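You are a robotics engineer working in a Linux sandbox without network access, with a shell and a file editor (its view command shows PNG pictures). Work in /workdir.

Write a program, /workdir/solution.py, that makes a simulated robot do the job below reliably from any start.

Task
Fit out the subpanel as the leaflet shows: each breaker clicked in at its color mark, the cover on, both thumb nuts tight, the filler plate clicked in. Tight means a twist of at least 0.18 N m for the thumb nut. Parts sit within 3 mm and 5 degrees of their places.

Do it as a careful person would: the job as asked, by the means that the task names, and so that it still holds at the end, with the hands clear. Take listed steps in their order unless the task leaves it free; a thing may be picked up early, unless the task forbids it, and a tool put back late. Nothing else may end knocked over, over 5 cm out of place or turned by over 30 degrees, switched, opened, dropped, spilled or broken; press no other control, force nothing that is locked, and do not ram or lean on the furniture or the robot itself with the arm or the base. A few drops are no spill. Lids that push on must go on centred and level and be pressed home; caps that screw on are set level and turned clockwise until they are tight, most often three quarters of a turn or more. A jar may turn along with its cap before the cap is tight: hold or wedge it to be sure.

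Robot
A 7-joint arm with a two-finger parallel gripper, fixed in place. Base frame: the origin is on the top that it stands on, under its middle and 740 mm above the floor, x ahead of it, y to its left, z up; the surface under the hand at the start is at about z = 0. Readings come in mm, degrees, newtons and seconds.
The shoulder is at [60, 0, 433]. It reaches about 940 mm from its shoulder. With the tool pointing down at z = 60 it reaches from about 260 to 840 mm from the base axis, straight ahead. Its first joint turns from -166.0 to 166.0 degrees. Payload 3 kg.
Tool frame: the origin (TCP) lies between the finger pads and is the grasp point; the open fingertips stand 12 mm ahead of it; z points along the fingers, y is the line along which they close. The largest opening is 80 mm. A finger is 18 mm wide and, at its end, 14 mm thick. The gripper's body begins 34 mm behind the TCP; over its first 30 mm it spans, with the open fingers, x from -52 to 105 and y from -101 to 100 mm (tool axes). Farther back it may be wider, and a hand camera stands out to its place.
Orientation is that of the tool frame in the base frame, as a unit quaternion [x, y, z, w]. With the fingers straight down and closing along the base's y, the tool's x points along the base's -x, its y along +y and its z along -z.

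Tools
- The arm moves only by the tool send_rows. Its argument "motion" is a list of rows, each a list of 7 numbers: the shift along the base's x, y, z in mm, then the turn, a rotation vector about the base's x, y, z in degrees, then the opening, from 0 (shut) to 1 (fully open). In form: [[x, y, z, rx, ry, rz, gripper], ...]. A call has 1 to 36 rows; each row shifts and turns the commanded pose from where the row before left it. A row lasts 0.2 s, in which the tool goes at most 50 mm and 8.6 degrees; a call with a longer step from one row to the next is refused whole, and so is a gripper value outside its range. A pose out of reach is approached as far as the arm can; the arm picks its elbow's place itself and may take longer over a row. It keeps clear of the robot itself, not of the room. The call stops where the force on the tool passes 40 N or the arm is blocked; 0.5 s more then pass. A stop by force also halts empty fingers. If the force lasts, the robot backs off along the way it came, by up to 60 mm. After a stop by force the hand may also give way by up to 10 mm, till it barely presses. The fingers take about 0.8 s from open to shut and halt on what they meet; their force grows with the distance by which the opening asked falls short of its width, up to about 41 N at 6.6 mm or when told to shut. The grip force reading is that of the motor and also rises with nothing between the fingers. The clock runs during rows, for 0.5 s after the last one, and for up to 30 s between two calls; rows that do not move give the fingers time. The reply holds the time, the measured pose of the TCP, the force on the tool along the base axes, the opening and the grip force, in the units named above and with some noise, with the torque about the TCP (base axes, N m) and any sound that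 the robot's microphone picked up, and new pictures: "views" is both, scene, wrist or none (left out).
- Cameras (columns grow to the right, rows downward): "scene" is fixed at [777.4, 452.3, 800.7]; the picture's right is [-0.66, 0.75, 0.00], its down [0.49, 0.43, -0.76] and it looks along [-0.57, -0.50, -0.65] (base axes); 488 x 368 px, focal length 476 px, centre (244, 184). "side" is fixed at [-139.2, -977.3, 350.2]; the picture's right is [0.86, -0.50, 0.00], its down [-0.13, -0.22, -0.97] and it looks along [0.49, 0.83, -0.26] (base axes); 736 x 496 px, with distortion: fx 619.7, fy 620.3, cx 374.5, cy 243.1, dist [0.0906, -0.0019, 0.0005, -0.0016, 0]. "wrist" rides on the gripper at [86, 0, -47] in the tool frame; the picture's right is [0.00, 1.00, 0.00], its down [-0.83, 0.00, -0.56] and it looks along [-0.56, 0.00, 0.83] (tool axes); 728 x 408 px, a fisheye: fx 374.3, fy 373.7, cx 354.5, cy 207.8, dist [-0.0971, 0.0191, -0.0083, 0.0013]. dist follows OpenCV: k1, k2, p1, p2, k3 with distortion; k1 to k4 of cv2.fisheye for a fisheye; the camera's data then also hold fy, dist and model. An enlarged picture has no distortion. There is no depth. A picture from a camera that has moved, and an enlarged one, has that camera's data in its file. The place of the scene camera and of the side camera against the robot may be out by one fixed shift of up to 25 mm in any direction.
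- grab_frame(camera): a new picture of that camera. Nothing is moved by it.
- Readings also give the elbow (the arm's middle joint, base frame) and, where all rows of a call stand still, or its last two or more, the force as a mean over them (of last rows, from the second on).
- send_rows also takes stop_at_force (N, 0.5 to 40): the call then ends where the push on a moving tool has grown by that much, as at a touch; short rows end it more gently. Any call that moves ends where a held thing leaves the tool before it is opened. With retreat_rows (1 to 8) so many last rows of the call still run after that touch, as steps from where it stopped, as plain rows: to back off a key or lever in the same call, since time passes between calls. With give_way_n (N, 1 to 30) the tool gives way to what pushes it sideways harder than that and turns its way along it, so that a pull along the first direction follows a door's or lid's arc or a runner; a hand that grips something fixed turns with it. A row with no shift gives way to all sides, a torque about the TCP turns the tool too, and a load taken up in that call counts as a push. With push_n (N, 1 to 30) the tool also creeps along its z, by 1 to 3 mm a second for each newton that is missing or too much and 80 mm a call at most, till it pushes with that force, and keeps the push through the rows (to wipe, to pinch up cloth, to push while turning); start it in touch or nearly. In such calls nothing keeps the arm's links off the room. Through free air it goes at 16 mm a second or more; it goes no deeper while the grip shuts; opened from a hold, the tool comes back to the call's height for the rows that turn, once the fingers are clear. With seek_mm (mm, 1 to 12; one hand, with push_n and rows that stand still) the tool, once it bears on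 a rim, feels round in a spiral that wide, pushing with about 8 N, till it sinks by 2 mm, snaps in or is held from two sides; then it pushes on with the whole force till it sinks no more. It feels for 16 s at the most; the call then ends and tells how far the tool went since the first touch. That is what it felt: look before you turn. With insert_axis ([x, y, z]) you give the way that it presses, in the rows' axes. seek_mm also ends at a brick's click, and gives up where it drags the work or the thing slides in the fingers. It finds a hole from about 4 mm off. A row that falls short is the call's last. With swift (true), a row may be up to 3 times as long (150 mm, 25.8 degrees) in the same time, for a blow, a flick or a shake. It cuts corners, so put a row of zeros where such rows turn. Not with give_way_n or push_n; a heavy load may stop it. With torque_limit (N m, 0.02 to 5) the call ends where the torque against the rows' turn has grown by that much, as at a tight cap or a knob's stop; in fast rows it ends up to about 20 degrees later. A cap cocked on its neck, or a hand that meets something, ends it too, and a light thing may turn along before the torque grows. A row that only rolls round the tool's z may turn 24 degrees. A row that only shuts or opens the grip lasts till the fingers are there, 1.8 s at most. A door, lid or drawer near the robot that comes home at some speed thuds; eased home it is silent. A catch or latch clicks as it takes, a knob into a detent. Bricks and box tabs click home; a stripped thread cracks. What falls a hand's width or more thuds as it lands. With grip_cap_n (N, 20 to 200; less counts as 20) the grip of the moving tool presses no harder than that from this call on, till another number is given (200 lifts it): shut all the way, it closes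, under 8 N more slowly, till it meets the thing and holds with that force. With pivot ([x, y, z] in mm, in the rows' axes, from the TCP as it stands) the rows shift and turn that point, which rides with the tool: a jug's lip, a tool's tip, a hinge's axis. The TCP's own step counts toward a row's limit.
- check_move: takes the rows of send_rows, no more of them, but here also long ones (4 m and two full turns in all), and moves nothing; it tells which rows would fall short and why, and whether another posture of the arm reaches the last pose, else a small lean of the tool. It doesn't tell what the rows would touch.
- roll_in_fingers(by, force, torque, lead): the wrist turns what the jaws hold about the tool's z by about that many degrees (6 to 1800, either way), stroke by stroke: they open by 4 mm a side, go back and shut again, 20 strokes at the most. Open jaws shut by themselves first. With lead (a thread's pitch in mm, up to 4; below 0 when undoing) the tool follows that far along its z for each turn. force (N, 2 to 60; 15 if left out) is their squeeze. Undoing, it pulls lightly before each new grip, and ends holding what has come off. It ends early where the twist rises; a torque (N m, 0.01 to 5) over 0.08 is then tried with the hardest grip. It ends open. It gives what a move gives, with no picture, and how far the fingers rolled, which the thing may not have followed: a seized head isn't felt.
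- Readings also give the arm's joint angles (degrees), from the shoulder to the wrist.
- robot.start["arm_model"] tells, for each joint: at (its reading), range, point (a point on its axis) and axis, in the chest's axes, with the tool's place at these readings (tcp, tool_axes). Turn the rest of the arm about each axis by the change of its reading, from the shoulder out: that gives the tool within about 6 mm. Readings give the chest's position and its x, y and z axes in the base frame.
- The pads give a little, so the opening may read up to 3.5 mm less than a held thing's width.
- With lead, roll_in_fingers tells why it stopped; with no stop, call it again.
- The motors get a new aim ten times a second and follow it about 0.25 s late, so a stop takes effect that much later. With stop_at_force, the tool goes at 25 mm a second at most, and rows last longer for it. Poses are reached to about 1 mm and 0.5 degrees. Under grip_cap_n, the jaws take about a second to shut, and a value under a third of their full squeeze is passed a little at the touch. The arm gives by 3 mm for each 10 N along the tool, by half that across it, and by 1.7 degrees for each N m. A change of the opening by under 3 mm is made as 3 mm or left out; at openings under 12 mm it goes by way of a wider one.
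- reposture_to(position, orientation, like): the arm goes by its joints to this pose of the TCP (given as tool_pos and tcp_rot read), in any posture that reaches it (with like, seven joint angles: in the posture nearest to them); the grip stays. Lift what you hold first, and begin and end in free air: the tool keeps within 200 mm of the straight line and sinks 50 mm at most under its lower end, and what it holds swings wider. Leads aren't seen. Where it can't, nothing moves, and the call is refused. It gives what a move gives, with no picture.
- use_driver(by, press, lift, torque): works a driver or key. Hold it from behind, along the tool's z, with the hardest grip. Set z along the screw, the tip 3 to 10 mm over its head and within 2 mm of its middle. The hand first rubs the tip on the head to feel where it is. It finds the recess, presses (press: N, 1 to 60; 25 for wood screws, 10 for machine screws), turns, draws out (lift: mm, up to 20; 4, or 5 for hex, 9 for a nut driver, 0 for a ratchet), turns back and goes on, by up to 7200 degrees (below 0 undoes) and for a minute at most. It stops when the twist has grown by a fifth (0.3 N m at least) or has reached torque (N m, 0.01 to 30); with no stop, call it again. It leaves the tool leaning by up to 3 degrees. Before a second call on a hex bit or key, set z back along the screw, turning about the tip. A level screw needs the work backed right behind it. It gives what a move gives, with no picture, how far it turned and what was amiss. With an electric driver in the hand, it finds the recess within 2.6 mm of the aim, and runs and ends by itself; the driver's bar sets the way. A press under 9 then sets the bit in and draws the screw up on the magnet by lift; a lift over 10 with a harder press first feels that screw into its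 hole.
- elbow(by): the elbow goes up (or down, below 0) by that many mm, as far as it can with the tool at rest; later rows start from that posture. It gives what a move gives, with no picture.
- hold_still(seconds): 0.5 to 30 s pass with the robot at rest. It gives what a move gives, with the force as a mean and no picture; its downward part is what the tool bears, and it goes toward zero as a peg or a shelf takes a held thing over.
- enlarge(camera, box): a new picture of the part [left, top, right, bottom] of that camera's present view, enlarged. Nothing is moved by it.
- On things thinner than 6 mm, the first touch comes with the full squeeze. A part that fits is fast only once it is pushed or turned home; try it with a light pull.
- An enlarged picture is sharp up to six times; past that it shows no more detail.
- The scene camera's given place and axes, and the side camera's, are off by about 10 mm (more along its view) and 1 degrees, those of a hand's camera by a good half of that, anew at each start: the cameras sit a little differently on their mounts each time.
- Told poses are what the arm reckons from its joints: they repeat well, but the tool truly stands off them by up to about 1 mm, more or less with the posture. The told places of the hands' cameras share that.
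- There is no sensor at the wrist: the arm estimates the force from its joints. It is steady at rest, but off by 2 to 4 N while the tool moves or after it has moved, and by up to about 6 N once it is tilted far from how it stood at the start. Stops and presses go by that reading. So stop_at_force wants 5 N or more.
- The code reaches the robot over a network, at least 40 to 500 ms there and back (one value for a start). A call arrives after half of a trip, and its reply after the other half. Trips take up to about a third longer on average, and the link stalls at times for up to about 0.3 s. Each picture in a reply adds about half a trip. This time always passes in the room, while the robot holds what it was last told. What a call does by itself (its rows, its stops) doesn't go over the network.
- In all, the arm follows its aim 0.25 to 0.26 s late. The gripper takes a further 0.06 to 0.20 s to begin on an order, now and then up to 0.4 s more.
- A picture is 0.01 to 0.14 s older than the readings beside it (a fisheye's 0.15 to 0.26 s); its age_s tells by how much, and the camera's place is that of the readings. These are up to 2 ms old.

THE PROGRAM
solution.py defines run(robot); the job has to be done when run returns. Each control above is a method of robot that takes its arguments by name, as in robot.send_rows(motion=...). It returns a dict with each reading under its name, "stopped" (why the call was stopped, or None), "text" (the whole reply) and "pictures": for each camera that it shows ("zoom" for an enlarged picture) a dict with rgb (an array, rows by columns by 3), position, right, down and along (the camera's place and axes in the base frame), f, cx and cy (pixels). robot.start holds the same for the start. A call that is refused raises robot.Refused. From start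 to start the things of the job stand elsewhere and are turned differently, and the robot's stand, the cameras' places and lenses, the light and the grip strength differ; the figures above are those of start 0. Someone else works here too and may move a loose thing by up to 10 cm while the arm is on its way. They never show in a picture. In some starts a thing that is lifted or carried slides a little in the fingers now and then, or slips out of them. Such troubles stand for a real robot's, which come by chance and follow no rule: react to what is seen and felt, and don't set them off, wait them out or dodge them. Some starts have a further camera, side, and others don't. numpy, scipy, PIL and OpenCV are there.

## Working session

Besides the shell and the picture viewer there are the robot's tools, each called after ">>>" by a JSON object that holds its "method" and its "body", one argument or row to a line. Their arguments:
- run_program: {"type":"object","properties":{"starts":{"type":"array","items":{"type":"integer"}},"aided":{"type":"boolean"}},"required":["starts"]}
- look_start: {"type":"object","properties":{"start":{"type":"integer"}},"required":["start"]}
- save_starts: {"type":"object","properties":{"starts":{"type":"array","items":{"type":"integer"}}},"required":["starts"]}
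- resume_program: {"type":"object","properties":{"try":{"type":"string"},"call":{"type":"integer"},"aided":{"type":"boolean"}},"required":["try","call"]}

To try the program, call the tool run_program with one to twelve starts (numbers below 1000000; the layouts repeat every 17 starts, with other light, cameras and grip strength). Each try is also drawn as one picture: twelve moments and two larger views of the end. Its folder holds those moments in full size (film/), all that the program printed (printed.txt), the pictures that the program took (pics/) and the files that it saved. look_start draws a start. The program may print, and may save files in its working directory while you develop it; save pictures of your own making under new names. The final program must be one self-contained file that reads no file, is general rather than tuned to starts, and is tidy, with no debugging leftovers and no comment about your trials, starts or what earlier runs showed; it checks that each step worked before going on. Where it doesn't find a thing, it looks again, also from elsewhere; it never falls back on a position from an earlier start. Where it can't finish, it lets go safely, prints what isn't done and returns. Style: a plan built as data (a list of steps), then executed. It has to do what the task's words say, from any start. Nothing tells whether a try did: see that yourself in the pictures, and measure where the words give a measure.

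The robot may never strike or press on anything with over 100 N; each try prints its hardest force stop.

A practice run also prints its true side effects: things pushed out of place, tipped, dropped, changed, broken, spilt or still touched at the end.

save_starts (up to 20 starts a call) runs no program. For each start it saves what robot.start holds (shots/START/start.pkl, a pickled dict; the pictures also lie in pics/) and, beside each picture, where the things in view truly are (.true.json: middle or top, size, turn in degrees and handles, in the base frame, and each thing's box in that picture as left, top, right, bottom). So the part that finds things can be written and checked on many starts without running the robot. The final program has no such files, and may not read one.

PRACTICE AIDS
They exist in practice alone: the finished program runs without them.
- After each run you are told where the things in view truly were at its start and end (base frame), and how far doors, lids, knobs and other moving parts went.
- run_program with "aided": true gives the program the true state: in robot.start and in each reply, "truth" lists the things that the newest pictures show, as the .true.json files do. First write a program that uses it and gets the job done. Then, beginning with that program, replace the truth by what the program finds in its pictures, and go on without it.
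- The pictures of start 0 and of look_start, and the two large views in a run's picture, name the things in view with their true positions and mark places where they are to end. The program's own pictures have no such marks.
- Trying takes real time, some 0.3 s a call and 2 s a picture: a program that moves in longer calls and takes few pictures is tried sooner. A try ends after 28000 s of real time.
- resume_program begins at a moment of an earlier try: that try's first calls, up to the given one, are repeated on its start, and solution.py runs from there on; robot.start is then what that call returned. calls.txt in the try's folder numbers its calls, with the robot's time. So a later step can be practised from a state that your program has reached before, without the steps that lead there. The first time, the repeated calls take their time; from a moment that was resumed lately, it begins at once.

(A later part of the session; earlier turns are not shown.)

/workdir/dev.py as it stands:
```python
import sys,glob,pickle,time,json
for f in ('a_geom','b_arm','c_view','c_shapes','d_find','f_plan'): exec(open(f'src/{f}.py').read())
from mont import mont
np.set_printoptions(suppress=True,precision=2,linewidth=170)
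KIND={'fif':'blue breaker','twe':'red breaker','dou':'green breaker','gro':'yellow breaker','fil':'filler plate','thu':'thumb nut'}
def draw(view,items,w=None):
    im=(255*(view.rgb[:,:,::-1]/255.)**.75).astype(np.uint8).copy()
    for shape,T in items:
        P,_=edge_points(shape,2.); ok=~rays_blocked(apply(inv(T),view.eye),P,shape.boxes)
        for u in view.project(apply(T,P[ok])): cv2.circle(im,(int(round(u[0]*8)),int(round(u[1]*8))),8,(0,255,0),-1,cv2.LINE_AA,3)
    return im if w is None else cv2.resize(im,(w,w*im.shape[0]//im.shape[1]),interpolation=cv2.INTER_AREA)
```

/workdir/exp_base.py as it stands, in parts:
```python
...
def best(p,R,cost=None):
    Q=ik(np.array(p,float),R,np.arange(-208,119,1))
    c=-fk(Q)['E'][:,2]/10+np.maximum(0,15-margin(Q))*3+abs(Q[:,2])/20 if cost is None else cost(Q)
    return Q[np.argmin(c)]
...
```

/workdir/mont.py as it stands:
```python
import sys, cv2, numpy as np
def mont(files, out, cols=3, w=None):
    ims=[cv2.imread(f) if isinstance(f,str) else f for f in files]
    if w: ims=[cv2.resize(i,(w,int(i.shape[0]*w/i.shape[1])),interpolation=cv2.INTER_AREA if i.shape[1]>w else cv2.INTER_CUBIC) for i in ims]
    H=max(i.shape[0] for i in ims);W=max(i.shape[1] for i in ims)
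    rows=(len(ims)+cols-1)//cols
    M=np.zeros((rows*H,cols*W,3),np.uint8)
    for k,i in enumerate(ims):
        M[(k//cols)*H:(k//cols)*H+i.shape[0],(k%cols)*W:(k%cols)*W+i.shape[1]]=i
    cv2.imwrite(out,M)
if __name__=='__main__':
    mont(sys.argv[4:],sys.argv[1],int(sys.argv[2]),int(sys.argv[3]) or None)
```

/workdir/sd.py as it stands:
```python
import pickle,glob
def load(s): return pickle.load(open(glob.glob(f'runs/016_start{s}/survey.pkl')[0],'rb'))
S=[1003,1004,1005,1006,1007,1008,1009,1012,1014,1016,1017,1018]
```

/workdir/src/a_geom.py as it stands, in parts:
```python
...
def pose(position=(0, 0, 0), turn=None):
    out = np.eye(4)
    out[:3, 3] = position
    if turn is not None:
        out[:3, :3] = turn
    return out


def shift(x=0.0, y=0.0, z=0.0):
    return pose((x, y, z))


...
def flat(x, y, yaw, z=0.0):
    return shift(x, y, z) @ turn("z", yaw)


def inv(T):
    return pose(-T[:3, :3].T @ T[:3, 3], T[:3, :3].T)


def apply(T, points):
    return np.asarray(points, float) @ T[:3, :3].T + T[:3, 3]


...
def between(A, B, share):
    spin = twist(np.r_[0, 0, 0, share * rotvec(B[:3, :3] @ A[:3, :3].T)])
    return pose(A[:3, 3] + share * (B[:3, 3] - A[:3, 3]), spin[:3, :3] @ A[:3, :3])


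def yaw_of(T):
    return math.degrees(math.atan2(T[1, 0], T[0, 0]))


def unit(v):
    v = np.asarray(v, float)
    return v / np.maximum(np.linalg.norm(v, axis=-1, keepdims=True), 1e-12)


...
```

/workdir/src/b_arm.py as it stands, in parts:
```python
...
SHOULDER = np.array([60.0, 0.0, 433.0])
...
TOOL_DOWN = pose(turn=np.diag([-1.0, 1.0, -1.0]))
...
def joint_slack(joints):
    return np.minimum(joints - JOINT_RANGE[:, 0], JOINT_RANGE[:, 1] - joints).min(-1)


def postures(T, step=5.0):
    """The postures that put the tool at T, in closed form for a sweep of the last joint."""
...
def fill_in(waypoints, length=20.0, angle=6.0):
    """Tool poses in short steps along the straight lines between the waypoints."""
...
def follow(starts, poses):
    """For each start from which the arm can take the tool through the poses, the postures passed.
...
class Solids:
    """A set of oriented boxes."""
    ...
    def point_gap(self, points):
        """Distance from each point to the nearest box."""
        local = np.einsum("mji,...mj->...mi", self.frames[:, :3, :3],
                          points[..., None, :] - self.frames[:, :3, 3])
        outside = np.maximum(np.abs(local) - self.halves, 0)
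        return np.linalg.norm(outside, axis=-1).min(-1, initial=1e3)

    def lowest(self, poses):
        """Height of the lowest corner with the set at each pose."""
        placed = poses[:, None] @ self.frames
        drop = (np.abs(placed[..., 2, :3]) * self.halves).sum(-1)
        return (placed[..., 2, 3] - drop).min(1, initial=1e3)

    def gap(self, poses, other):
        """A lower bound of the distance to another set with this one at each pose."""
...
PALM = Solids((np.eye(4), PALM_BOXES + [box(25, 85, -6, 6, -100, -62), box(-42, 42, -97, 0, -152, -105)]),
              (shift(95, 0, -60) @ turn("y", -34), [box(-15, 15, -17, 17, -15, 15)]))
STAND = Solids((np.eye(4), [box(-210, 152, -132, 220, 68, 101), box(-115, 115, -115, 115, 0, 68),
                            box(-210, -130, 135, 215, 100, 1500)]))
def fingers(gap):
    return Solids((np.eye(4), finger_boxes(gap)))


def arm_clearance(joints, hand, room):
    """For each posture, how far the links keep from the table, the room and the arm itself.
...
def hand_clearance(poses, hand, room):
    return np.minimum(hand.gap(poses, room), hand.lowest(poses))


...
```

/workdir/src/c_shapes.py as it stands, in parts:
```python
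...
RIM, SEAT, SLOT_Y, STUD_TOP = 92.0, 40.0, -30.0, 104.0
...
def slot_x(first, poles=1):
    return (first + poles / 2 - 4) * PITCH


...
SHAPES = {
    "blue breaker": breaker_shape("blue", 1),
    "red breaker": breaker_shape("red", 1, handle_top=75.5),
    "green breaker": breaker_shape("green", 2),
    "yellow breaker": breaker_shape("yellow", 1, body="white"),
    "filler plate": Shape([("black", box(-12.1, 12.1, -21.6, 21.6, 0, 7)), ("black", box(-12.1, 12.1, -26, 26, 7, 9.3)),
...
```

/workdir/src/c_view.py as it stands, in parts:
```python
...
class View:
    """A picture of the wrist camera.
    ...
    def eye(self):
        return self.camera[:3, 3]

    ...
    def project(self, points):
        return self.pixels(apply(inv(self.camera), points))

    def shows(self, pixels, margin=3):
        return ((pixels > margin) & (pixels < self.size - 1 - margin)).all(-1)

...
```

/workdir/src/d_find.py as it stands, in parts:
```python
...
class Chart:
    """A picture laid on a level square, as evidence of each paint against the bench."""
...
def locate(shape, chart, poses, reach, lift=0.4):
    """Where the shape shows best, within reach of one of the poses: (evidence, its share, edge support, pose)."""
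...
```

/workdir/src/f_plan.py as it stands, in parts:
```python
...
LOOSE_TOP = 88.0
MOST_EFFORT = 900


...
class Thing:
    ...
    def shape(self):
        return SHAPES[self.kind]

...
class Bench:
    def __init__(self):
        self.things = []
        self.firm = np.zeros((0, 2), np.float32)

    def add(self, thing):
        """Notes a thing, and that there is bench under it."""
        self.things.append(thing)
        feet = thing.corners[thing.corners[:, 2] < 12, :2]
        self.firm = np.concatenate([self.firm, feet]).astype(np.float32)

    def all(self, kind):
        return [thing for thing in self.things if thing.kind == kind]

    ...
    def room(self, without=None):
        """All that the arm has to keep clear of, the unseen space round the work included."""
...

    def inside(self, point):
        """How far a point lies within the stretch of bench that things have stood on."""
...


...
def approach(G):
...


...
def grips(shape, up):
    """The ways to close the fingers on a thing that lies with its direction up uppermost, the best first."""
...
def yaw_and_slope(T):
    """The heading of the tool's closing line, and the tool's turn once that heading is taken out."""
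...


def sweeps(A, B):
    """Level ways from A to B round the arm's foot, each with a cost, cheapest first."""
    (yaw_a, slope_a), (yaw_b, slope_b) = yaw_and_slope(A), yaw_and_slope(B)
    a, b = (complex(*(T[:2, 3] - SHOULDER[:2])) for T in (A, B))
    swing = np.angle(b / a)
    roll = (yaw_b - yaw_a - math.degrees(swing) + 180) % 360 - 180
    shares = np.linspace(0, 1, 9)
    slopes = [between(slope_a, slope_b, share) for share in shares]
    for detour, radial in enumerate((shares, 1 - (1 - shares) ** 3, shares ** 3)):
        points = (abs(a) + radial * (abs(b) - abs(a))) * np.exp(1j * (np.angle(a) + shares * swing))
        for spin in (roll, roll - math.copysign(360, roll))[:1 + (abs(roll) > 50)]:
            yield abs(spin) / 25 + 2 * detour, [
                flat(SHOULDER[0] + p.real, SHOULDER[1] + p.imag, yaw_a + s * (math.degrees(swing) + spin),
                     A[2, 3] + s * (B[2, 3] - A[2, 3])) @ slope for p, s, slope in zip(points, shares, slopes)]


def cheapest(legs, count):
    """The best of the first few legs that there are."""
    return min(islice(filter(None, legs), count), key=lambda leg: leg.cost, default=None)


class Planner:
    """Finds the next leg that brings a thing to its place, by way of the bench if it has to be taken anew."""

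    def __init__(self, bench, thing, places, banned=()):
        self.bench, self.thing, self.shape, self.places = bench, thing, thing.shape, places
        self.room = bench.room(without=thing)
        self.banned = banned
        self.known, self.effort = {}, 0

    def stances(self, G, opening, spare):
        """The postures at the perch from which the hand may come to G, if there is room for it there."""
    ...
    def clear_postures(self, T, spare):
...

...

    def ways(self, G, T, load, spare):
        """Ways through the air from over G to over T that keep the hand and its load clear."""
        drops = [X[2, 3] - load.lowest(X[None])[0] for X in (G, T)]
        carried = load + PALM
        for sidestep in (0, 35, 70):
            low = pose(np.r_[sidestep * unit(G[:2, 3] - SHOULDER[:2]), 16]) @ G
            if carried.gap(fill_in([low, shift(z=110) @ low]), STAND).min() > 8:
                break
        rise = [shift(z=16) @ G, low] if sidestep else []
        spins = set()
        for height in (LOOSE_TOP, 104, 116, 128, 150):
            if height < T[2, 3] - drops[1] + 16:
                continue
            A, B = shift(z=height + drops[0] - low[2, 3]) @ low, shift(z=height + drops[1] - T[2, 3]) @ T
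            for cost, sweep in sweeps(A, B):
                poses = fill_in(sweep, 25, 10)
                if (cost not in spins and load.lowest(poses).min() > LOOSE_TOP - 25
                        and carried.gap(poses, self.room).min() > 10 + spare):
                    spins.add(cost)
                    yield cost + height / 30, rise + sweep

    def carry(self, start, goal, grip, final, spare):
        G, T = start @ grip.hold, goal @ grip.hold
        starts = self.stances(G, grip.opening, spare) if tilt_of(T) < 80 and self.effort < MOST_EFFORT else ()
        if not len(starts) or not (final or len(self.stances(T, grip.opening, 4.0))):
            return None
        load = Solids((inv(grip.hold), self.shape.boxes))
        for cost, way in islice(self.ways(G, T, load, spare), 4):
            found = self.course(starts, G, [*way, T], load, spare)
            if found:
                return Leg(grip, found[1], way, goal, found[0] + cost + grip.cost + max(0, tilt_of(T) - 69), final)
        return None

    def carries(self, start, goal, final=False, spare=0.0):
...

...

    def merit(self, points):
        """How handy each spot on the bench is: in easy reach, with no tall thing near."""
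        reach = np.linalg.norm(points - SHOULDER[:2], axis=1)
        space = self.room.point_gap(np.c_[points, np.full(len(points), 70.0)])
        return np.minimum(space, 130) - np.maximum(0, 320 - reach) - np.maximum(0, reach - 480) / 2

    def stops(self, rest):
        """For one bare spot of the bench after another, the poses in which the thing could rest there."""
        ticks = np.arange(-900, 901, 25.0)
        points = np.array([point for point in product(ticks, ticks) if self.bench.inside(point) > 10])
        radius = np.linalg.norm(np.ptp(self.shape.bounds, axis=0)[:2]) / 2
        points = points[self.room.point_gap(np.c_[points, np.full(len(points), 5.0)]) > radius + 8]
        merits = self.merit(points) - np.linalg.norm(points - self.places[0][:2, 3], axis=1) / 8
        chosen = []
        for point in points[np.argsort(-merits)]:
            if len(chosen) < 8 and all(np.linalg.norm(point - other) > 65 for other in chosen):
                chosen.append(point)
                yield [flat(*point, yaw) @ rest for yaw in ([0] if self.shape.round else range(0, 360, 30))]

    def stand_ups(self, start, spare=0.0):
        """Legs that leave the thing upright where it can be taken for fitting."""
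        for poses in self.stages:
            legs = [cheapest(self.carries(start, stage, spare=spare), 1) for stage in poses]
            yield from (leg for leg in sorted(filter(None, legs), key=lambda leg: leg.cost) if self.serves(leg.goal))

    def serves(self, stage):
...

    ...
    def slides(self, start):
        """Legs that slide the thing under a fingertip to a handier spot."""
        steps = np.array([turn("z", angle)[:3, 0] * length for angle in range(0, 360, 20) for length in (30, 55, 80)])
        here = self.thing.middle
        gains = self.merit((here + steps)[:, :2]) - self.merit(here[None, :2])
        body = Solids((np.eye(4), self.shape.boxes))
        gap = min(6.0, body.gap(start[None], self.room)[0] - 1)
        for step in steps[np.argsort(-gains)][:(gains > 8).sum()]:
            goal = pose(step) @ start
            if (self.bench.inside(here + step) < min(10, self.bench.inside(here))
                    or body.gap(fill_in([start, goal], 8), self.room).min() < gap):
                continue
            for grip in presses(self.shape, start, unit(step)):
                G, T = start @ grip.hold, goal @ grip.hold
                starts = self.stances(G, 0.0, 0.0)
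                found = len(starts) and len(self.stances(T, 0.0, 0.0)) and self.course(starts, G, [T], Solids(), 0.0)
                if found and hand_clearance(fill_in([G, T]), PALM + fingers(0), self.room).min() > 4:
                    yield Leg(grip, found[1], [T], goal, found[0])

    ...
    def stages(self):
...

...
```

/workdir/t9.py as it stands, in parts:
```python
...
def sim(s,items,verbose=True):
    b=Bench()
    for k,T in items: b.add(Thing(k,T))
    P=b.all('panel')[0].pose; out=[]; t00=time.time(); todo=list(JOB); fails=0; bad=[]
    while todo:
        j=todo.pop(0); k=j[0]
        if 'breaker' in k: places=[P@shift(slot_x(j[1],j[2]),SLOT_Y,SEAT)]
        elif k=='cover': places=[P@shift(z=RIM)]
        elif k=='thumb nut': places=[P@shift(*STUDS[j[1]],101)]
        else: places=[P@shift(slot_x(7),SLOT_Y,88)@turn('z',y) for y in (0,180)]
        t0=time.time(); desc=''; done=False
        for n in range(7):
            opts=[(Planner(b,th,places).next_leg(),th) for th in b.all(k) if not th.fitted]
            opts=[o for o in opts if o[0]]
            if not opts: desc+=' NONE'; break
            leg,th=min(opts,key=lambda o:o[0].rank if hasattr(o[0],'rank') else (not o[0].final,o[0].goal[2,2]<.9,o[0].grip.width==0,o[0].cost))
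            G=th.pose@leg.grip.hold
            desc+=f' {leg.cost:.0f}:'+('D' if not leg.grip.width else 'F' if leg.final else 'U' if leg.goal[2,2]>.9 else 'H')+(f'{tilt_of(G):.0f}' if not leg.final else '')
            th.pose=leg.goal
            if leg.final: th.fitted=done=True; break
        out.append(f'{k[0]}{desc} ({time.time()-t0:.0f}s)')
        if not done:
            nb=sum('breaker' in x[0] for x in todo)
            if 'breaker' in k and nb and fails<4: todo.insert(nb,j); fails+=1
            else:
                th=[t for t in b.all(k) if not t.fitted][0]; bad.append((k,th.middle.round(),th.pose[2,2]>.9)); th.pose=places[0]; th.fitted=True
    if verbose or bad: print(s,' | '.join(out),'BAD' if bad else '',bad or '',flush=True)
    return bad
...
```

```bash
cd /workdir && python - <<'EOF'
p='/workdir/src/f_plan.py'; s=open(p).read()
s=s.replace("if found and hand_clearance(fill_in([G, T]), PALM + fingers(0), self.room).min() > 4:","if found and (PALM + fingers(0)).gap(fill_in([G, T]), self.room).min() > 4:")
s=s.replace("""        merits = self.merit(points) - np.linalg.norm(points - self.places[0][:2, 3], axis=1) / 8
""","""        target = self.places[0][:2, 3]
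        farther = np.linalg.norm(points - SHOULDER[:2], axis=1) - np.linalg.norm(target - SHOULDER[:2])
        merits = self.merit(points) - np.linalg.norm(points - target, axis=1) / 8 - np.maximum(0, farther - 100) / 2
""")
open(p,'w').write(s)
EOF
cat > t12.py <<'EOF'
exec(open('dev.py').read())
L=pickle.load(open('layouts.pkl','rb'))
b=Bench()
for k,T in L[10]: b.add(Thing(k,T))
P=b.all('panel')[0].pose
th=b.all('blue breaker')[0]
for slot in (0,1,2):
  p=Planner(b,th,[P@shift(slot_x(slot),SLOT_Y,SEAT)]); print([s[0][:2,3] for s in p.stages])
  for gg in grips(th.shape,(0,0,1)):
    if gg.fitting:
      T=p.places[0]@gg.hold; load=Solids((inv(gg.hold),th.shape.boxes))
      for xy in (p.stages[0][0][:2,3],):
        o=[]
        for yaw in range(0,360,60):
            G=flat(*xy,yaw)@gg.hold; e=p.stances(G,56,0); n=(-99,)
            for cost,way in islice(p.ways(G,T,load,0),4 if len(e) else 0):
                for q in follow(e,fill_in([*approach(G),*way,T],30,9)):
                    c=arm_clearance(q,PALM,p.room); n=max(n,(round(c.min()),int(c.argmin()),len(c),round(joint_slack(q[-1]))))
            o.append(n)
        print('    ',xy,len(e),o)
EOF
OMP_NUM_THREADS=1 timeout 300 python t12.py;  (OMP_NUM_THREADS=1 timeout 200 python t9.py 10 & OMP_NUM_THREADS=1 timeout 200 python t9.py 15; wait)
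```

```text
[array([375., 175.]), array([ 200., -300.]), array([400., 250.]), array([ 250., -350.]), array([ 325., -350.]), array([ 400., -350.]), array([ 125., -200.]), array([ 425., -425.])]
     [375. 175.] 27 [(-99,), (43, 32, 35, 8), (43, 33, 35, 17), (-99,), (43, 17, 19, 17), (43, 19, 21, 17)]
     [375. 175.] 30 [(-99,), (43, 33, 35, 0), (43, 32, 35, 0), (-99,), (43, 48, 51, 0), (43, 19, 21, 15)]
[array([ 200., -300.]), array([375., 175.]), array([400., 250.]), array([ 250., -350.]), array([ 325., -350.]), array([ 400., -350.]), array([ 125., -200.]), array([ 425., -425.])]
     [ 200. -300.] 34 [(-99,), (43, 34, 35, 8), (43, 34, 35, 8), (-99,), (43, 25, 27, 16), (43, 25, 27, 14)]
     [ 200. -300.] 38 [(-99,), (43, 32, 35, 0), (43, 31, 35, 12), (-99,), (43, 25, 27, 16), (43, 48, 51, 0)]
[array([ 200., -300.]), array([375., 175.]), array([400., 250.]), array([ 250., -350.]), array([ 325., -350.]), array([ 400., -350.]), array([ 125., -200.]), array([ 425., -425.])]
     [ 200. -300.] 34 [(-99,), (43, 34, 35, 8), (43, 34, 35, 8), (-99,), (43, 25, 27, 17), (43, 48, 51, 8)]
     [ 200. -300.] 38 [(-99,), (43, 34, 35, 2), (43, 31, 35, 11), (-99,), (43, 25, 27, 17), (43, 25, 27, 14)]
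15 b 38:F (1s) | r 27:F (0s) | g 34:H0 76:U43 17:F (3s) | r 18:F (0s) | b 34:U22 14:F (1s) | y 31:U22 14:F (1s) | c 27:D0 NONE (1s) | t 38:F (1s) | t 57:U13 16:F (1s) | f 55:U22 17:F (4s) BAD [('cover', array([-45., 353.,  12.]), np.True_)]
```

```bash
cd /workdir && sed -i "s/        out.append(f'{k\[0\]}{desc} ({time.time()-t0:.0f}s)')/        out.append(f'{k[0]}{desc} ({time.time()-t0:.0f}s)')\n        if os.environ.get('V'): print(out[-1],flush=True)/; 1i import os" t9.py && cat > t12.py <<'EOF'
exec(open('dev.py').read())
L=pickle.load(open('layouts.pkl','rb'))
for s in (15,):
  b=Bench()
  for k,T in L[s]: b.add(Thing(k,T))
  P=b.all('panel')[0].pose
  th=b.all('cover')[0]; th.pose=shift(-61,51)@th.pose
  p=Planner(b,th,[P@shift(z=RIM)])
  for gg in grips(th.shape,(0,0,1)):
    if gg.fitting:
        T=p.places[0]@gg.hold; G=th.pose@gg.hold; load=Solids((inv(gg.hold),th.shape.boxes))
        e=p.stances(G,24,0.); print(s,G[:3,3],T[:3,3],len(e),len(p.clear_postures(G,0)),hand_clearance(fill_in(approach(G)),PALM,p.room).min(),len(list(p.ways(G,T,load,0))))
        for h in (88,104,128,150):
          A=shift(z=h)@G; B=shift(z=h-92)@T
          for c,sw in sweeps(A,B):
            po=fill_in(sw,25,10); print(h,round(c,1),(load+PALM).gap(po,p.room).round())
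        break
  print(b.all('leaflet')[0].corners)
EOF
OMP_NUM_THREADS=1 timeout 300 python t12.py & V=1 OMP_NUM_THREADS=1 timeout 100 python t9.py 10; wait
```

```text
15 [-48.29 379.8   17.  ] [345. 282. 109.] 7 13 50.28162414527978 0
88 2.2 [  7.  12.  16.   5. -13. -17. -18. -17. -16. -15. -11.  -8.  -5.  -4.  -4.  -4.  -4.  -8. -13.  -9.  -4.  -4.  -4.  -4.  -3.]
88 12.2 [  7.  20.   4.  -9. -13. -13. -13. -13.  -4.  11.   3. -23. -43. -42. -46. -42. -58. -69. -81. -67. -50. -43. -51. -65. -78. -79. -74. -64. -51. -34. -13. -12. -15.
 -14.  -9.  -4.  -4.  -4.  -4.  -4.  -3.]
88 4.2 [  7.  12.  17.   5. -13. -19. -20. -19. -18. -17. -13. -10.  -7.  -4.  -4.  -4.  -4.  -7. -13.  -9.  -4.  -4.  -4.  -4.  -3.]
88 14.2 [  7.  20.   4.  -8. -13. -13. -13. -13.  -2.  12.   3. -23. -44. -44. -48. -44. -60. -70. -83. -69. -52. -45. -52. -67. -80. -80. -75. -66. -52. -35. -14. -13. -16.
 -14. -10.  -4.  -4.  -4.  -4.  -4.  -3.]
88 6.2 [  7.  12.  16.   4. -13. -16. -17. -16. -14. -13. -10.  -6.  -4.  -4.  -4.  -4.  -4. -10. -13. -10.  -4.  -4.  -4.  -4.  -3.]
88 16.2 [  7.  20.   3.  -9. -13. -13. -13. -13.  -5.   9.   3. -23. -41. -40. -44. -41. -57. -69. -79. -65. -48. -42. -49. -63. -77. -77. -72. -63. -49. -32. -11. -11. -13.
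 -12.  -8.  -4.  -4.  -4.  -4.  -4.  -3.]
104 2.2 [  7.  12.  16.   5.  -9.  -9. -10.  -9.  -8.  -7.  -3.  -0.   3.   8.  10.   6.   3.   0.   0.   0.   0.   0.   0.   0.   0.]
104 12.2 [  7.  20.   4.   3.   3.   3.   3.   3.   3.  11.   3. -23. -35. -34. -39. -35. -51. -69. -73. -59. -42. -36. -45. -57. -70. -71. -66. -56. -43. -26.  -5.  -4.  -7.
  -6.  -1.   0.   0.   0.   0.   0.   0.]
104 4.2 [  7.  12.  17.   6. -10. -11. -12. -11. -10.  -9.  -5.  -2.   1.   7.  12.   7.   3.   0.   0.   0.   0.   0.   0.   0.   0.]
104 14.2 [  7.  20.   4.   3.   3.   3.   3.   3.   3.  12.   3. -23. -37. -36. -41. -37. -53. -70. -75. -61. -44. -37. -47. -59. -72. -72. -67. -58. -44. -27.  -6.  -5.  -8.
  -6.  -2.   0.   0.   0.   0.   0.   0.]
104 6.2 [ 7. 12. 16.  5. -8. -8. -9. -8. -6. -5. -2.  1.  5. 10.  8.  4.  3.  0.  0.  0.  0.  0.  0.  0.  0.]
104 16.2 [  7.  20.   3.   3.   3.   3.   3.   3.   3.   9.   4. -23. -34. -33. -38. -35. -49. -69. -71. -58. -40. -34. -43. -55. -69. -69. -64. -55. -41. -24.  -3.  -3.  -6.
  -5.  -0.   0.   0.   0.   0.   0.   0.]
128 2.2 [12. 17. 21.  7.  3.  2.  2.  3.  4.  5.  8. 12. 15. 20. 24. 24. 24. 24. 24. 24. 24. 24. 24. 24. 24.]
128 12.2 [ 12.  27.  27.  27.  27.  27.  27.  27.  27.  27.   5. -23. -23. -23. -29. -35. -39. -57. -57. -48. -30. -26. -33. -46. -59. -59. -54. -45. -31. -14.   7.   7.   5.
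   6.  11.  19.  24.  24.  24.  24.  24.]
128 4.2 [12. 17. 22.  7.  2.  1. -0.  1.  2.  3.  6. 10. 13. 18. 24. 24. 24. 24. 24. 24. 24. 24. 24. 24. 24.]
128 14.2 [ 12.  27.  27.  27.  27.  27.  27.  27.  27.  27.   5. -23. -25. -25. -30. -35. -41. -57. -57. -49. -32. -28. -35. -48. -60. -61. -55. -46. -32. -15.   6.   6.   4.
   5.  10.  18.  24.  24.  24.  24.  24.]
128 6.2 [12. 17. 21.  7.  4.  3.  3.  4.  5.  7. 10. 13. 17. 22. 24. 24. 24. 24. 24. 24. 24. 24. 24. 24. 24.]
128 16.2 [ 12.  27.  27.  27.  27.  27.  27.  27.  27.  27.   5. -23. -22. -22. -27. -35. -37. -57. -57. -46. -30. -24. -31. -44. -57. -57. -52. -43. -30. -12.   9.   9.   6.
   7.  12.  20.  24.  24.  24.  24.  24.]
150 2.2 [12. 17. 21. 15. 14. 13. 12. 14. 15. 16. 19. 22. 26. 31. 36. 42. 46. 46. 46. 45. 46. 46. 46. 46. 46.]
150 12.2 [ 12.  34.  46.  49.  49.  45.  46.  46.  49.  31.   6. -18. -13. -13. -19. -29. -35. -35. -35. -39. -21. -15. -23. -36. -48. -48. -43. -34. -20.  -3.  18.  18.  16.
  17.  22.  30.  42.  46.  46.  46.  46.]
150 4.2 [12. 17. 22. 14. 13. 12. 11. 12. 13. 14. 17. 21. 24. 29. 35. 40. 46. 46. 45. 46. 45. 45. 46. 46. 46.]
150 14.2 [ 12.  34.  46.  49.  49.  46.  46.  47.  45.  31.   6. -20. -15. -15. -21. -31. -35. -35. -35. -37. -23. -17. -25. -38. -49. -50. -45. -35. -22.  -4.  17.  17.  15.
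  16.  21.  29.  42.  46.  46.  46.  46.]
150 6.2 [12. 17. 21. 16. 15. 14. 14. 15. 16. 18. 21. 24. 28. 33. 38. 43. 45. 46. 46. 46. 46. 45. 46. 46. 46.]
150 16.2 [ 12.  33.  45.  48.  49.  49.  45.  45.  49.  31.   6. -17. -11. -12. -18. -28. -35. -35. -35. -37. -19. -13. -21. -34. -46. -46. -41. -32. -19.  -1.  19.  20.  17.
  18.  22.  30.  43.  46.  46.  46.  46.]
[[135.   423.02   0.  ]
 [135.   421.28   0.98]
 [135.   572.72 264.59]
 [135.   570.98 265.57]
 [555.   423.02   0.  ]
 [555.   421.28   0.98]
 [555.   572.72 264.59]
 [555.   570.98 265.57]]
b 37:F (2s)
```

```bash
cd /workdir && cat > t12.py <<'EOF'
exec(open('dev.py').read())
L=pickle.load(open('layouts.pkl','rb'))
b=Bench()
for k,T in L[10]: b.add(Thing(k,T))
P=b.all('panel')[0].pose
b.all('blue breaker')[0].pose=P@shift(slot_x(0),SLOT_Y,SEAT)
for th in b.all('red breaker'):
  p=Planner(b,th,[P@shift(slot_x(1),SLOT_Y,SEAT)]); print(th.middle,[s[0][:2,3] for s in p.stages])
  for poses in p.stages[:4]:
    t0=time.time(); print(poses[0][:2,3],[int(p.serves(s)) for s in poses],round(time.time()-t0,1),p.effort,[int(any(p.carries(th.pose,s))) for s in poses],round(time.time()-t0,1),p.effort,flush=True)
EOF
OMP_NUM_THREADS=1 timeout 300 python t12.py
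```

```text
[  83.  -283.    12.3] [array([  75., -300.]), array([ 175., -300.]), array([375., 175.]), array([400., 250.]), array([ 250., -300.]), array([ 125., -350.]), array([ 125., -250.]), array([ 250., -375.])]
[  75. -300.] [0, 0, 0, 0, 0, 0, 0, 0, 0, 0, 0, 0] 4.9 90 [0, 0, 0, 0, 0, 0, 0, 0, 0, 0, 0, 0] 5.1 90
[ 175. -300.] [0, 0, 0, 0, 0, 0, 0, 0, 0, 0, 0, 0] 3.0 150 [0, 0, 0, 0, 0, 0, 0, 0, 0, 0, 0, 0] 3.2 150
[375. 175.] [0, 0, 0, 0, 0, 0, 0, 0, 0, 0, 0, 0] 2.0 194 [0, 0, 0, 0, 0, 0, 0, 0, 0, 0, 0, 0] 2.1 194
[400. 250.] [0, 0, 0, 0, 0, 0, 0, 0, 0, 0, 0, 0] 3.9 284 [0, 0, 0, 0, 0, 0, 0, 0, 0, 0, 0, 0] 4.1 284
[ 482.  -312.    12.3] [array([ 200., -300.]), array([375., 175.]), array([400., 250.]), array([ 250., -350.]), array([ 325., -350.]), array([ 400., -350.]), array([ 425., -275.]), array([ 125., -200.])]
[ 200. -300.] [0, 0, 0, 0, 0, 0, 0, 0, 0, 0, 0, 0] 3.2 60 [0, 0, 0, 0, 0, 0, 0, 0, 0, 0, 0, 0] 3.7 60
[375. 175.] [0, 0, 0, 0, 0, 0, 0, 0, 0, 0, 0, 0] 2.2 104 [0, 0, 0, 0, 0, 0, 0, 0, 0, 0, 0, 0] 2.5 104
[400. 250.] [0, 0, 0, 0, 0, 0, 0, 0, 0, 0, 0, 0] 3.8 194 [0, 0, 0, 0, 0, 0, 0, 0, 0, 0, 0, 0] 4.1 194
[ 250. -350.] [0, 0, 0, 0, 0, 0, 0, 0, 0, 0, 0, 0] 4.4 284 [0, 0, 0, 0, 0, 0, 0, 0, 0, 0, 0, 0] 4.6 284
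```

```bash
cd /workdir && cat > t12.py <<'EOF'
exec(open('dev.py').read())
np.set_printoptions(precision=0)
d=pickle.load(open('shots/10/start.pkl','rb')); print([j['range'] for j in d['arm_model']['joints']] if 'joints' in d['arm_model'] else d['arm_model'])
T=flat(272.8,6,-90,102.4)@TOOL_DOWN
for z in (102,130,150,170,190):
    e=postures(pose([272.8,6,z],T[:3,:3]),8); e=e[e[:,4]>0]; e=e[e[:,1]>0]; print(z); print(e[np.argsort(e[:,4])][::2])
e=postures(T,8); e=e[(e[:,4]>0)&(e[:,1]>0)]
for q in e[np.argsort(e[:,4])]:
    way=fill_in([T,shift(z=88)@T,shift(120,0,88)@T],15); last=q; 
    for k in range(1,len(way)):
        p=follow(last,way[k:k+1])
        if not len(p): break
        last=p[0,-1]
    print(q,k,len(way),last)
EOF
OMP_NUM_THREADS=1 timeout 300 python t12.py
```

```text
{'at': [-55.41, -35.32, -1.36, 158.96, -0.88, 56.27, -55.93], 'range': [[-164.0, 164.0], [-99.0, 99.0], [-164.0, 164.0], [6.0, 174.0], [-164.0, 164.0], [-33.0, 179.0], [-209.0, 119.0]], 'point': [[60.0, 0.0, 0.0], [60.0, 0.0, 0.0], [-43.7, 150.4, 257.9], [-7.1, 93.9, 305.6], [196.1, -209.8, 161.5], [196.1, -209.8, 161.5], [245.4, -282.8, 54.6]], 'axis': [[0.0, 0.0, 1.0], [0.8232, 0.5678, 0.0], [-0.3282, 0.4759, 0.816], [0.834, 0.5516, 0.0138], [0.4656, -0.6901, -0.5541], [0.8293, 0.5588, 0.0009], [0.0016, -0.0007, -1.0]], 'slides': [False, False, False, False, False, False, False], 'tcp': [245.6, -282.9, -45.4], 'tool_axes': [[-1.0, 0.0018, -0.0016], [0.0018, 1.0, -0.0007], [0.0016, -0.0007, -1.0]]}
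102
[[ 88.  36. -51. 169. 114.  30.  16.]
 [ 72.  28. -40. 167. 116.  20.   8.]
 [ 56.  24. -28. 165. 119.  13.   0.]
 [ 33.  22. -11. 162. 129.   5. -16.]
 [ 20.  22.  -2. 159. 140.   1. -32.]
 [ 12.  23.   1. 156. 151.  -1. -48.]
 [  7.  23.   1. 155. 162.  -2. -64.]]
130
[[101.  31. -64. 173. 105.  29.  24.]
 [ 48.  14. -22. 169. 109.   5.   8.]
 [ 17.  14.   5. 165. 120.  -1.  -8.]
 [  7.  15.  12. 162. 132.  -4. -24.]
 [  3.  17.  11. 159. 144.  -5. -40.]
 [  2.  17.   8. 157. 156.  -6. -56.]]
150
[[-42.  15.  64. 172.  95. -13.  16.]
 [-28.  12.  49. 168. 110. -10.   0.]
 [-21.  13.  40. 165. 124. -10. -16.]
 [-15.  13.  31. 162. 137. -10. -32.]
 [-10.  13.  22. 159. 149. -10. -48.]
 [ -5.  13.  14. 158. 162. -10. -64.]]
170
[[-63.  23.  81. 169. 107. -23.   0.]
 [-53.  15.  71. 166. 123. -17. -16.]
 [-42.  12.  58. 163. 136. -15. -32.]
 [-31.  11.  43. 160. 149. -14. -48.]
 [-18.  10.  26. 158. 161. -14. -64.]]
190
[[-73.  27.  91. 168. 113. -29.  -8.]
 [-69.  17.  86. 165. 129. -22. -24.]
 [-63.  12.  77. 162. 142. -19. -40.]
 [-51.   8.  62. 160. 155. -18. -56.]]
[ 88.  35. -51. 169. 114.  29.  16.] 3 16 [ 93.  25. -59. 172. 105.  22.  21.]
[102.  47. -57. 170. 114.  43.  24.] 3 16 [105.  35. -66. 174. 105.  33.  26.]
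[ 72.  28. -40. 167. 116.  19.   8.] 3 16 [ 72.  16. -43. 171. 105.  11.  15.]
[114.  62. -59. 172. 117.  58.  32.] 3 16 [105.  35. -66. 174. 105.  33.  26.]
[ 56.  24. -28. 165. 119.  13.   0.] 4 16 [ 40.   7. -13. 174.  95.   1.  22.]
[ 43.  22. -18. 163. 124.   8.  -8.] 4 16 [ 33.   7.  -7. 174.  94.   1.  22.]
[ 33.  22. -11. 162. 129.   5. -16.] 4 16 [ 13.   7.  13. 173.  94.  -2.  21.]
[ 25.  22.  -5. 160. 134.   3. -24.] 3 16 [ 10.  14.  11. 164. 123.  -3. -13.]
[ 20.  22.  -2. 159. 140.   1. -32.] 15 16 [-41.  26.  52. 140. 138. -31. -44.]
[ 15.  22.  -0. 158. 145.   0. -40.] 15 16 [-34.  23.  43. 138. 147. -29. -53.]
[ 12.  23.   1. 157. 151.  -1. -48.] 15 16 [-29.  22.  38. 138. 151. -28. -58.]
[  9.  23.   1. 156. 157.  -1. -56.] 15 16 [-30.  22.  38. 138. 151. -28. -57.]
[  7.  23.   1. 155. 162.  -2. -64.] 15 16 [-30.  22.  39. 138. 150. -28. -57.]
```

```bash
cd /workdir && python - <<'EOF'
p='/workdir/src/f_plan.py'; s=open(p).read()
a=s.index("def sweeps("); b=s.index("def cheapest(")
s=s[:a]+'''def sweeps(A, B):
    """Ways from A to B, round the arm's foot or straight, each with a cost."""
    (yaw_a, slope_a), (yaw_b, slope_b) = yaw_and_slope(A), yaw_and_slope(B)
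    a, b = (complex(*(T[:2, 3] - SHOULDER[:2])) for T in (A, B))
    swing = np.angle(b / a)
    roll = (yaw_b - yaw_a - math.degrees(swing) + 180) % 360 - 180
    shares = np.linspace(0, 1, 9)
    slopes = [between(slope_a, slope_b, share) for share in shares]
    heights = np.interp(shares, (0, 0.5) if B[2, 3] > A[2, 3] else (0.5, 1), (A[2, 3], B[2, 3]))
    tracks = [(abs(a) + radial * (abs(b) - abs(a))) * np.exp(1j * (np.angle(a) + shares * swing))
              for radial in (shares, 1 - (1 - shares) ** 3, shares ** 3)]
    for detour, track in enumerate([*tracks, a + shares * (b - a)]):
        for spin in (roll, roll - math.copysign(360, roll))[:1 + (abs(roll) > 50)]:
            yaws = yaw_a + shares * (math.degrees(swing) + spin)
            yield abs(spin) / 25 + 1.5 * detour, [flat(SHOULDER[0] + p.real, SHOULDER[1] + p.imag, yaw, z) @ slope
                                                  for p, yaw, z, slope in zip(track, yaws, heights, slopes)]


'''+s[b:]
a=s.index("    def ways("); b=s.index("    def carry(")
s=s[:a]+'''    def ways(self, G, T, load, spare):
        """Ways through the air from over G to over T that keep the hand and its load clear."""
        lows = [load.lowest(X[None])[0] for X in (G, T)]
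        carried, outward = load + PALM, unit(G[:2, 3] - SHOULDER[:2])
        for sidestep in range(0, 100, 12):
            low = pose(np.r_[sidestep * outward, 16]) @ G
            if carried.gap(fill_in([low, shift(z=130) @ low]), STAND).min() > 12:
                break
        rise = [shift(z=16) @ G, low] if sidestep else []
        tried = set()
        for first, last in CARRY_HEIGHTS:
            if last < lows[1] + 16:
                continue
            for cost, sweep in sweeps(shift(z=first - lows[0] - 16) @ low, shift(z=last - lows[1]) @ T):
                poses = fill_in(sweep, 25, 10)
                if (cost not in tried and load.lowest(poses).min() > LOOSE_TOP - 25
                        and carried.gap(poses, self.room).min() > 10 + spare):
                    tried.add(cost)
                    yield cost + (first + last) / 60, rise + sweep

'''+s[b:]
s=s.replace("MOST_EFFORT = 900\n","CARRY_HEIGHTS = ((88, 88), (88, 105), (105, 105), (88, 117), (117, 117), (88, 129), (129, 129), (152, 152))\nMOST_EFFORT = 900\n")
s=s.replace("def __init__(self, bench, thing, places, banned=()):","def __init__(self, bench, thing, places, aside=(0, 0, 0), banned=()):").replace("        self.banned = banned\n","        self.aside, self.banned = aside, banned\n")
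s=s.replace("islice(self.ways(G, T, load, spare), 4)","islice(self.ways(G, pose(self.aside) @ T if final else T, load, spare), 4)")
a=s.index("    def merit("); b=s.index("    def stand_ups(")
s=s[:a]+'''    def merit(self, points, liked=400.0):
        """How handy each spot on the bench is: near the liked reach, with no tall thing close by."""
        reach = np.linalg.norm(points - SHOULDER[:2], axis=1)
        space = self.room.point_gap(np.c_[points, np.full(len(points), 70.0)])
        return np.minimum(space, 130) - np.maximum(0, liked - 80 - reach) - np.maximum(0, reach - liked) * 0.6

    def stops(self, rest):
        """For one bare spot of the bench after another, the poses in which the thing could rest there."""
        ticks = np.arange(-900, 901, 25.0)
        points = np.array([point for point in product(ticks, ticks) if self.bench.inside(point) > 10])
        radius = np.linalg.norm(np.ptp(self.shape.bounds, axis=0)[:2]) / 2
        points = points[self.room.point_gap(np.c_[points, np.full(len(points), 5.0)]) > radius + 8]
        target = self.places[0][:2, 3]
        liked = min(np.linalg.norm(target - SHOULDER[:2]) + 70, 470)
        merits = self.merit(points, liked) - np.linalg.norm(points - target, axis=1) / 8
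        chosen = []
        for point in points[np.argsort(-merits)]:
            if len(chosen) < 8 and all(np.linalg.norm(point - other) > 65 for other in chosen):
                chosen.append(point)
                yield [flat(*point, yaw) @ rest for yaw in ([0] if self.shape.round else range(0, 360, 30))]

'''+s[b:]
open(p,'w').write(s)
p='/workdir/t9.py'; s=open(p).read()
s=s.replace("Planner(b,th,places)","Planner(b,th,places,aside)").replace("        t0=time.time(); desc=''","""        aside=np.zeros(3)
        if 'breaker' in k:
            for t in b.things:
                d=apply(inv(places[0]),t.middle)[0]
                if t.fitted and abs(d)<45: aside-=np.sign(d)*14*P[:3,0]
        t0=time.time(); desc=''""")
open(p,'w').write(s)
EOF
cat > t13.py <<'EOF'
exec(open('dev.py').read())
from sd import *
L=pickle.load(open('layouts.pkl','rb')); ims=[]
for s in S:
    P=dict(L[s%17])['panel']; best=None; sh=SHAPES['leaflet']
    for a,t,p,_,_ in load(s):
        if t is not None: continue
        v=View(p,np.eye(4)); c=apply(P,[0,275,0]); u=v.project(np.array([c+[0,0,130]]))
        if not v.shows(u,30).all(): continue
        r=locate(sh,Chart(v,c,700,5.),[P@flat(0,265,y)@sh.rests[0] for y in (-4,4)],150,5)
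        if best is None or r[0]*r[2]>best[0][0]*best[0][2]: best=(r,v)
    r,v=best; T=r[3]; old=dict(L[s%17])['leaflet']
    print(s%17,np.round(r[1:3],2),apply(inv(P),T[:3,3]),round(yaw_of(inv(P)@T),1),'old',apply(inv(P),old[:3,3]))
    ims.append(draw(v,[(sh,T)],480))
    if s==1018: L[15]=[(k,T if k=='leaflet' else X) for k,X in L[15]]
mont(ims,'v/leaf.png',4); pickle.dump(L,open('layouts.pkl','wb'))
EOF
python t13.py; (OMP_NUM_THREADS=1 timeout 400 python t9.py 10 0 1 3 > v/p0.txt 2>&1 & OMP_NUM_THREADS=1 timeout 400 python t9.py 15 8 12 16 > v/p1.txt 2>&1; wait); cat v/p0.txt v/p1.txt
```

```text
0 [0.82 0.55] [ 61.59 241.88 135.46] 0.4 old [ 61.33 242.87 132.29]
1 [0.75 0.82] [ 50.84 220.5  137.58] 0.1 old [ 49.   215.87 132.29]
2 [0.79 0.58] [ 27.01 252.6  130.4 ] -2.7 old [  0.   242.87 132.29]
3 [0.81 0.78] [ -0.63 267.19 130.52] -3.4 old [  2.67 263.92 132.29]
4 [0.83 0.72] [  0.45 280.35 123.53] -0.7 old [  2.67 283.87 132.29]
5 [0.79 0.82] [-59.79 277.37 135.17] -0.6 old [-54.33 273.87 132.29]
6 [0.75 0.56] [ 12.08 232.12 133.88] 5.3 old [ 19.67 224.94 132.29]
9 [0.68 0.58] [-25.51 271.38 129.21] -0.7 old [  0.   242.87 132.29]
11 [0.63 0.62] [-13.75 270.54 132.38] -2.5 old [-16.   276.9  132.29]
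13 [0.63 0.76] [ 66.62 288.94 121.63] 0.9 old [ 71.33 287.87 132.29]
14 [0.8 0.6] [108.58 247.43 137.04] 6.9 old [119.33 248.01 132.29]
15 [0.68 0.78] [103.89 261.06 128.88] 2.3 old [  0.   242.87 132.29]
10 b 37:F (6s) | r 36:H13 40:U13 71:F (16s) | g 14:U13 36:F (2s) | r 40:H0 44:U27 33:F (3s) | b 45:U0 33:F (1s) | y 66:F (0s) | c 48:F (1s) | t 27:F (0s) | t 29:F (0s) | f 47:F (1s)  
0 b 37:F (2s) | r 34:H0 51:U13 34:F (8s) | g 38:U0 34:F (1s) | r 35:H0 59:U13 31:F (3s) | b 44:U22 28:F (1s) | y 31:U0 30:F (1s) | c 34:F (1s) | t 28:F (1s) | t 30:F (0s) | f 43:F (1s)  
1 b 38:H0 45:U13 32:F (37s) | r 31:U0 30:F (6s) | g 64:F (0s) | r 41:U13 27:F (1s) | b 25:H0 40:U13 30:F (2s) | y 35:U22 25:F (1s) | c 26:F (0s) | t 26:F (1s) | t 36:F (0s) | f 52:F (1s)  
3 b 19:U0 37:F (8s) | r 16:U0 41:F (7s) | g 29:H13 38:U13 34:F (5s) | r 40:U13 30:F (1s) | b 25:H0 35:U22 53:F (2s) | y 41:U13 28:F (1s) | c 31:F (0s) | t 31:F (0s) | t 45:F (0s) | f 25:F (1s)  
15 b 34:U22 36:F (4s) | r 21:F (0s) | g 26:H0 36:U27 14:F (3s) | r 19:F (0s) | b 34:U0 16:F (1s) | y 31:U22 16:F (1s) | c 29:U27 20:F (3s) | t 37:F (1s) | t 55:U13 16:F (1s) | f 86:U27 17:F (6s)  
8 b 47:U22 31:F (3s) | r 38:U13 43:F (6s) | g 36:U13 40:F (1s) | r 31:U13 27:F (1s) | b 49:U13 33:F (1s) | y 38:U13 33:F (1s) | c 25:F (1s) | t 24:F (0s) | t 30:F (0s) | f 48:F (1s)  
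12 b 61:F (3s) | r 37:U13 62:F (4s) | g 39:U13 45:F (1s) | r 40:U22 54:F (1s) | b 34:H0 45:U13 43:F (3s) | y 32:U13 43:F (1s) | c 31:F (1s) | t 26:F (1s) | t 24:F (0s) | f 49:F (1s)  
16 b 34:H0 55:U13 29:F (10s) | r 53:F (1s) | g 51:H0 60:U22 25:F (2s) | r 36:U13 26:F (1s) | b 46:U13 24:F (1s) | y 47:U13 13:F (1s) | c 31:F (1s) | t 30:F (1s) | t 56:U13 20:F (0s) | f 29:F (1s)  
```

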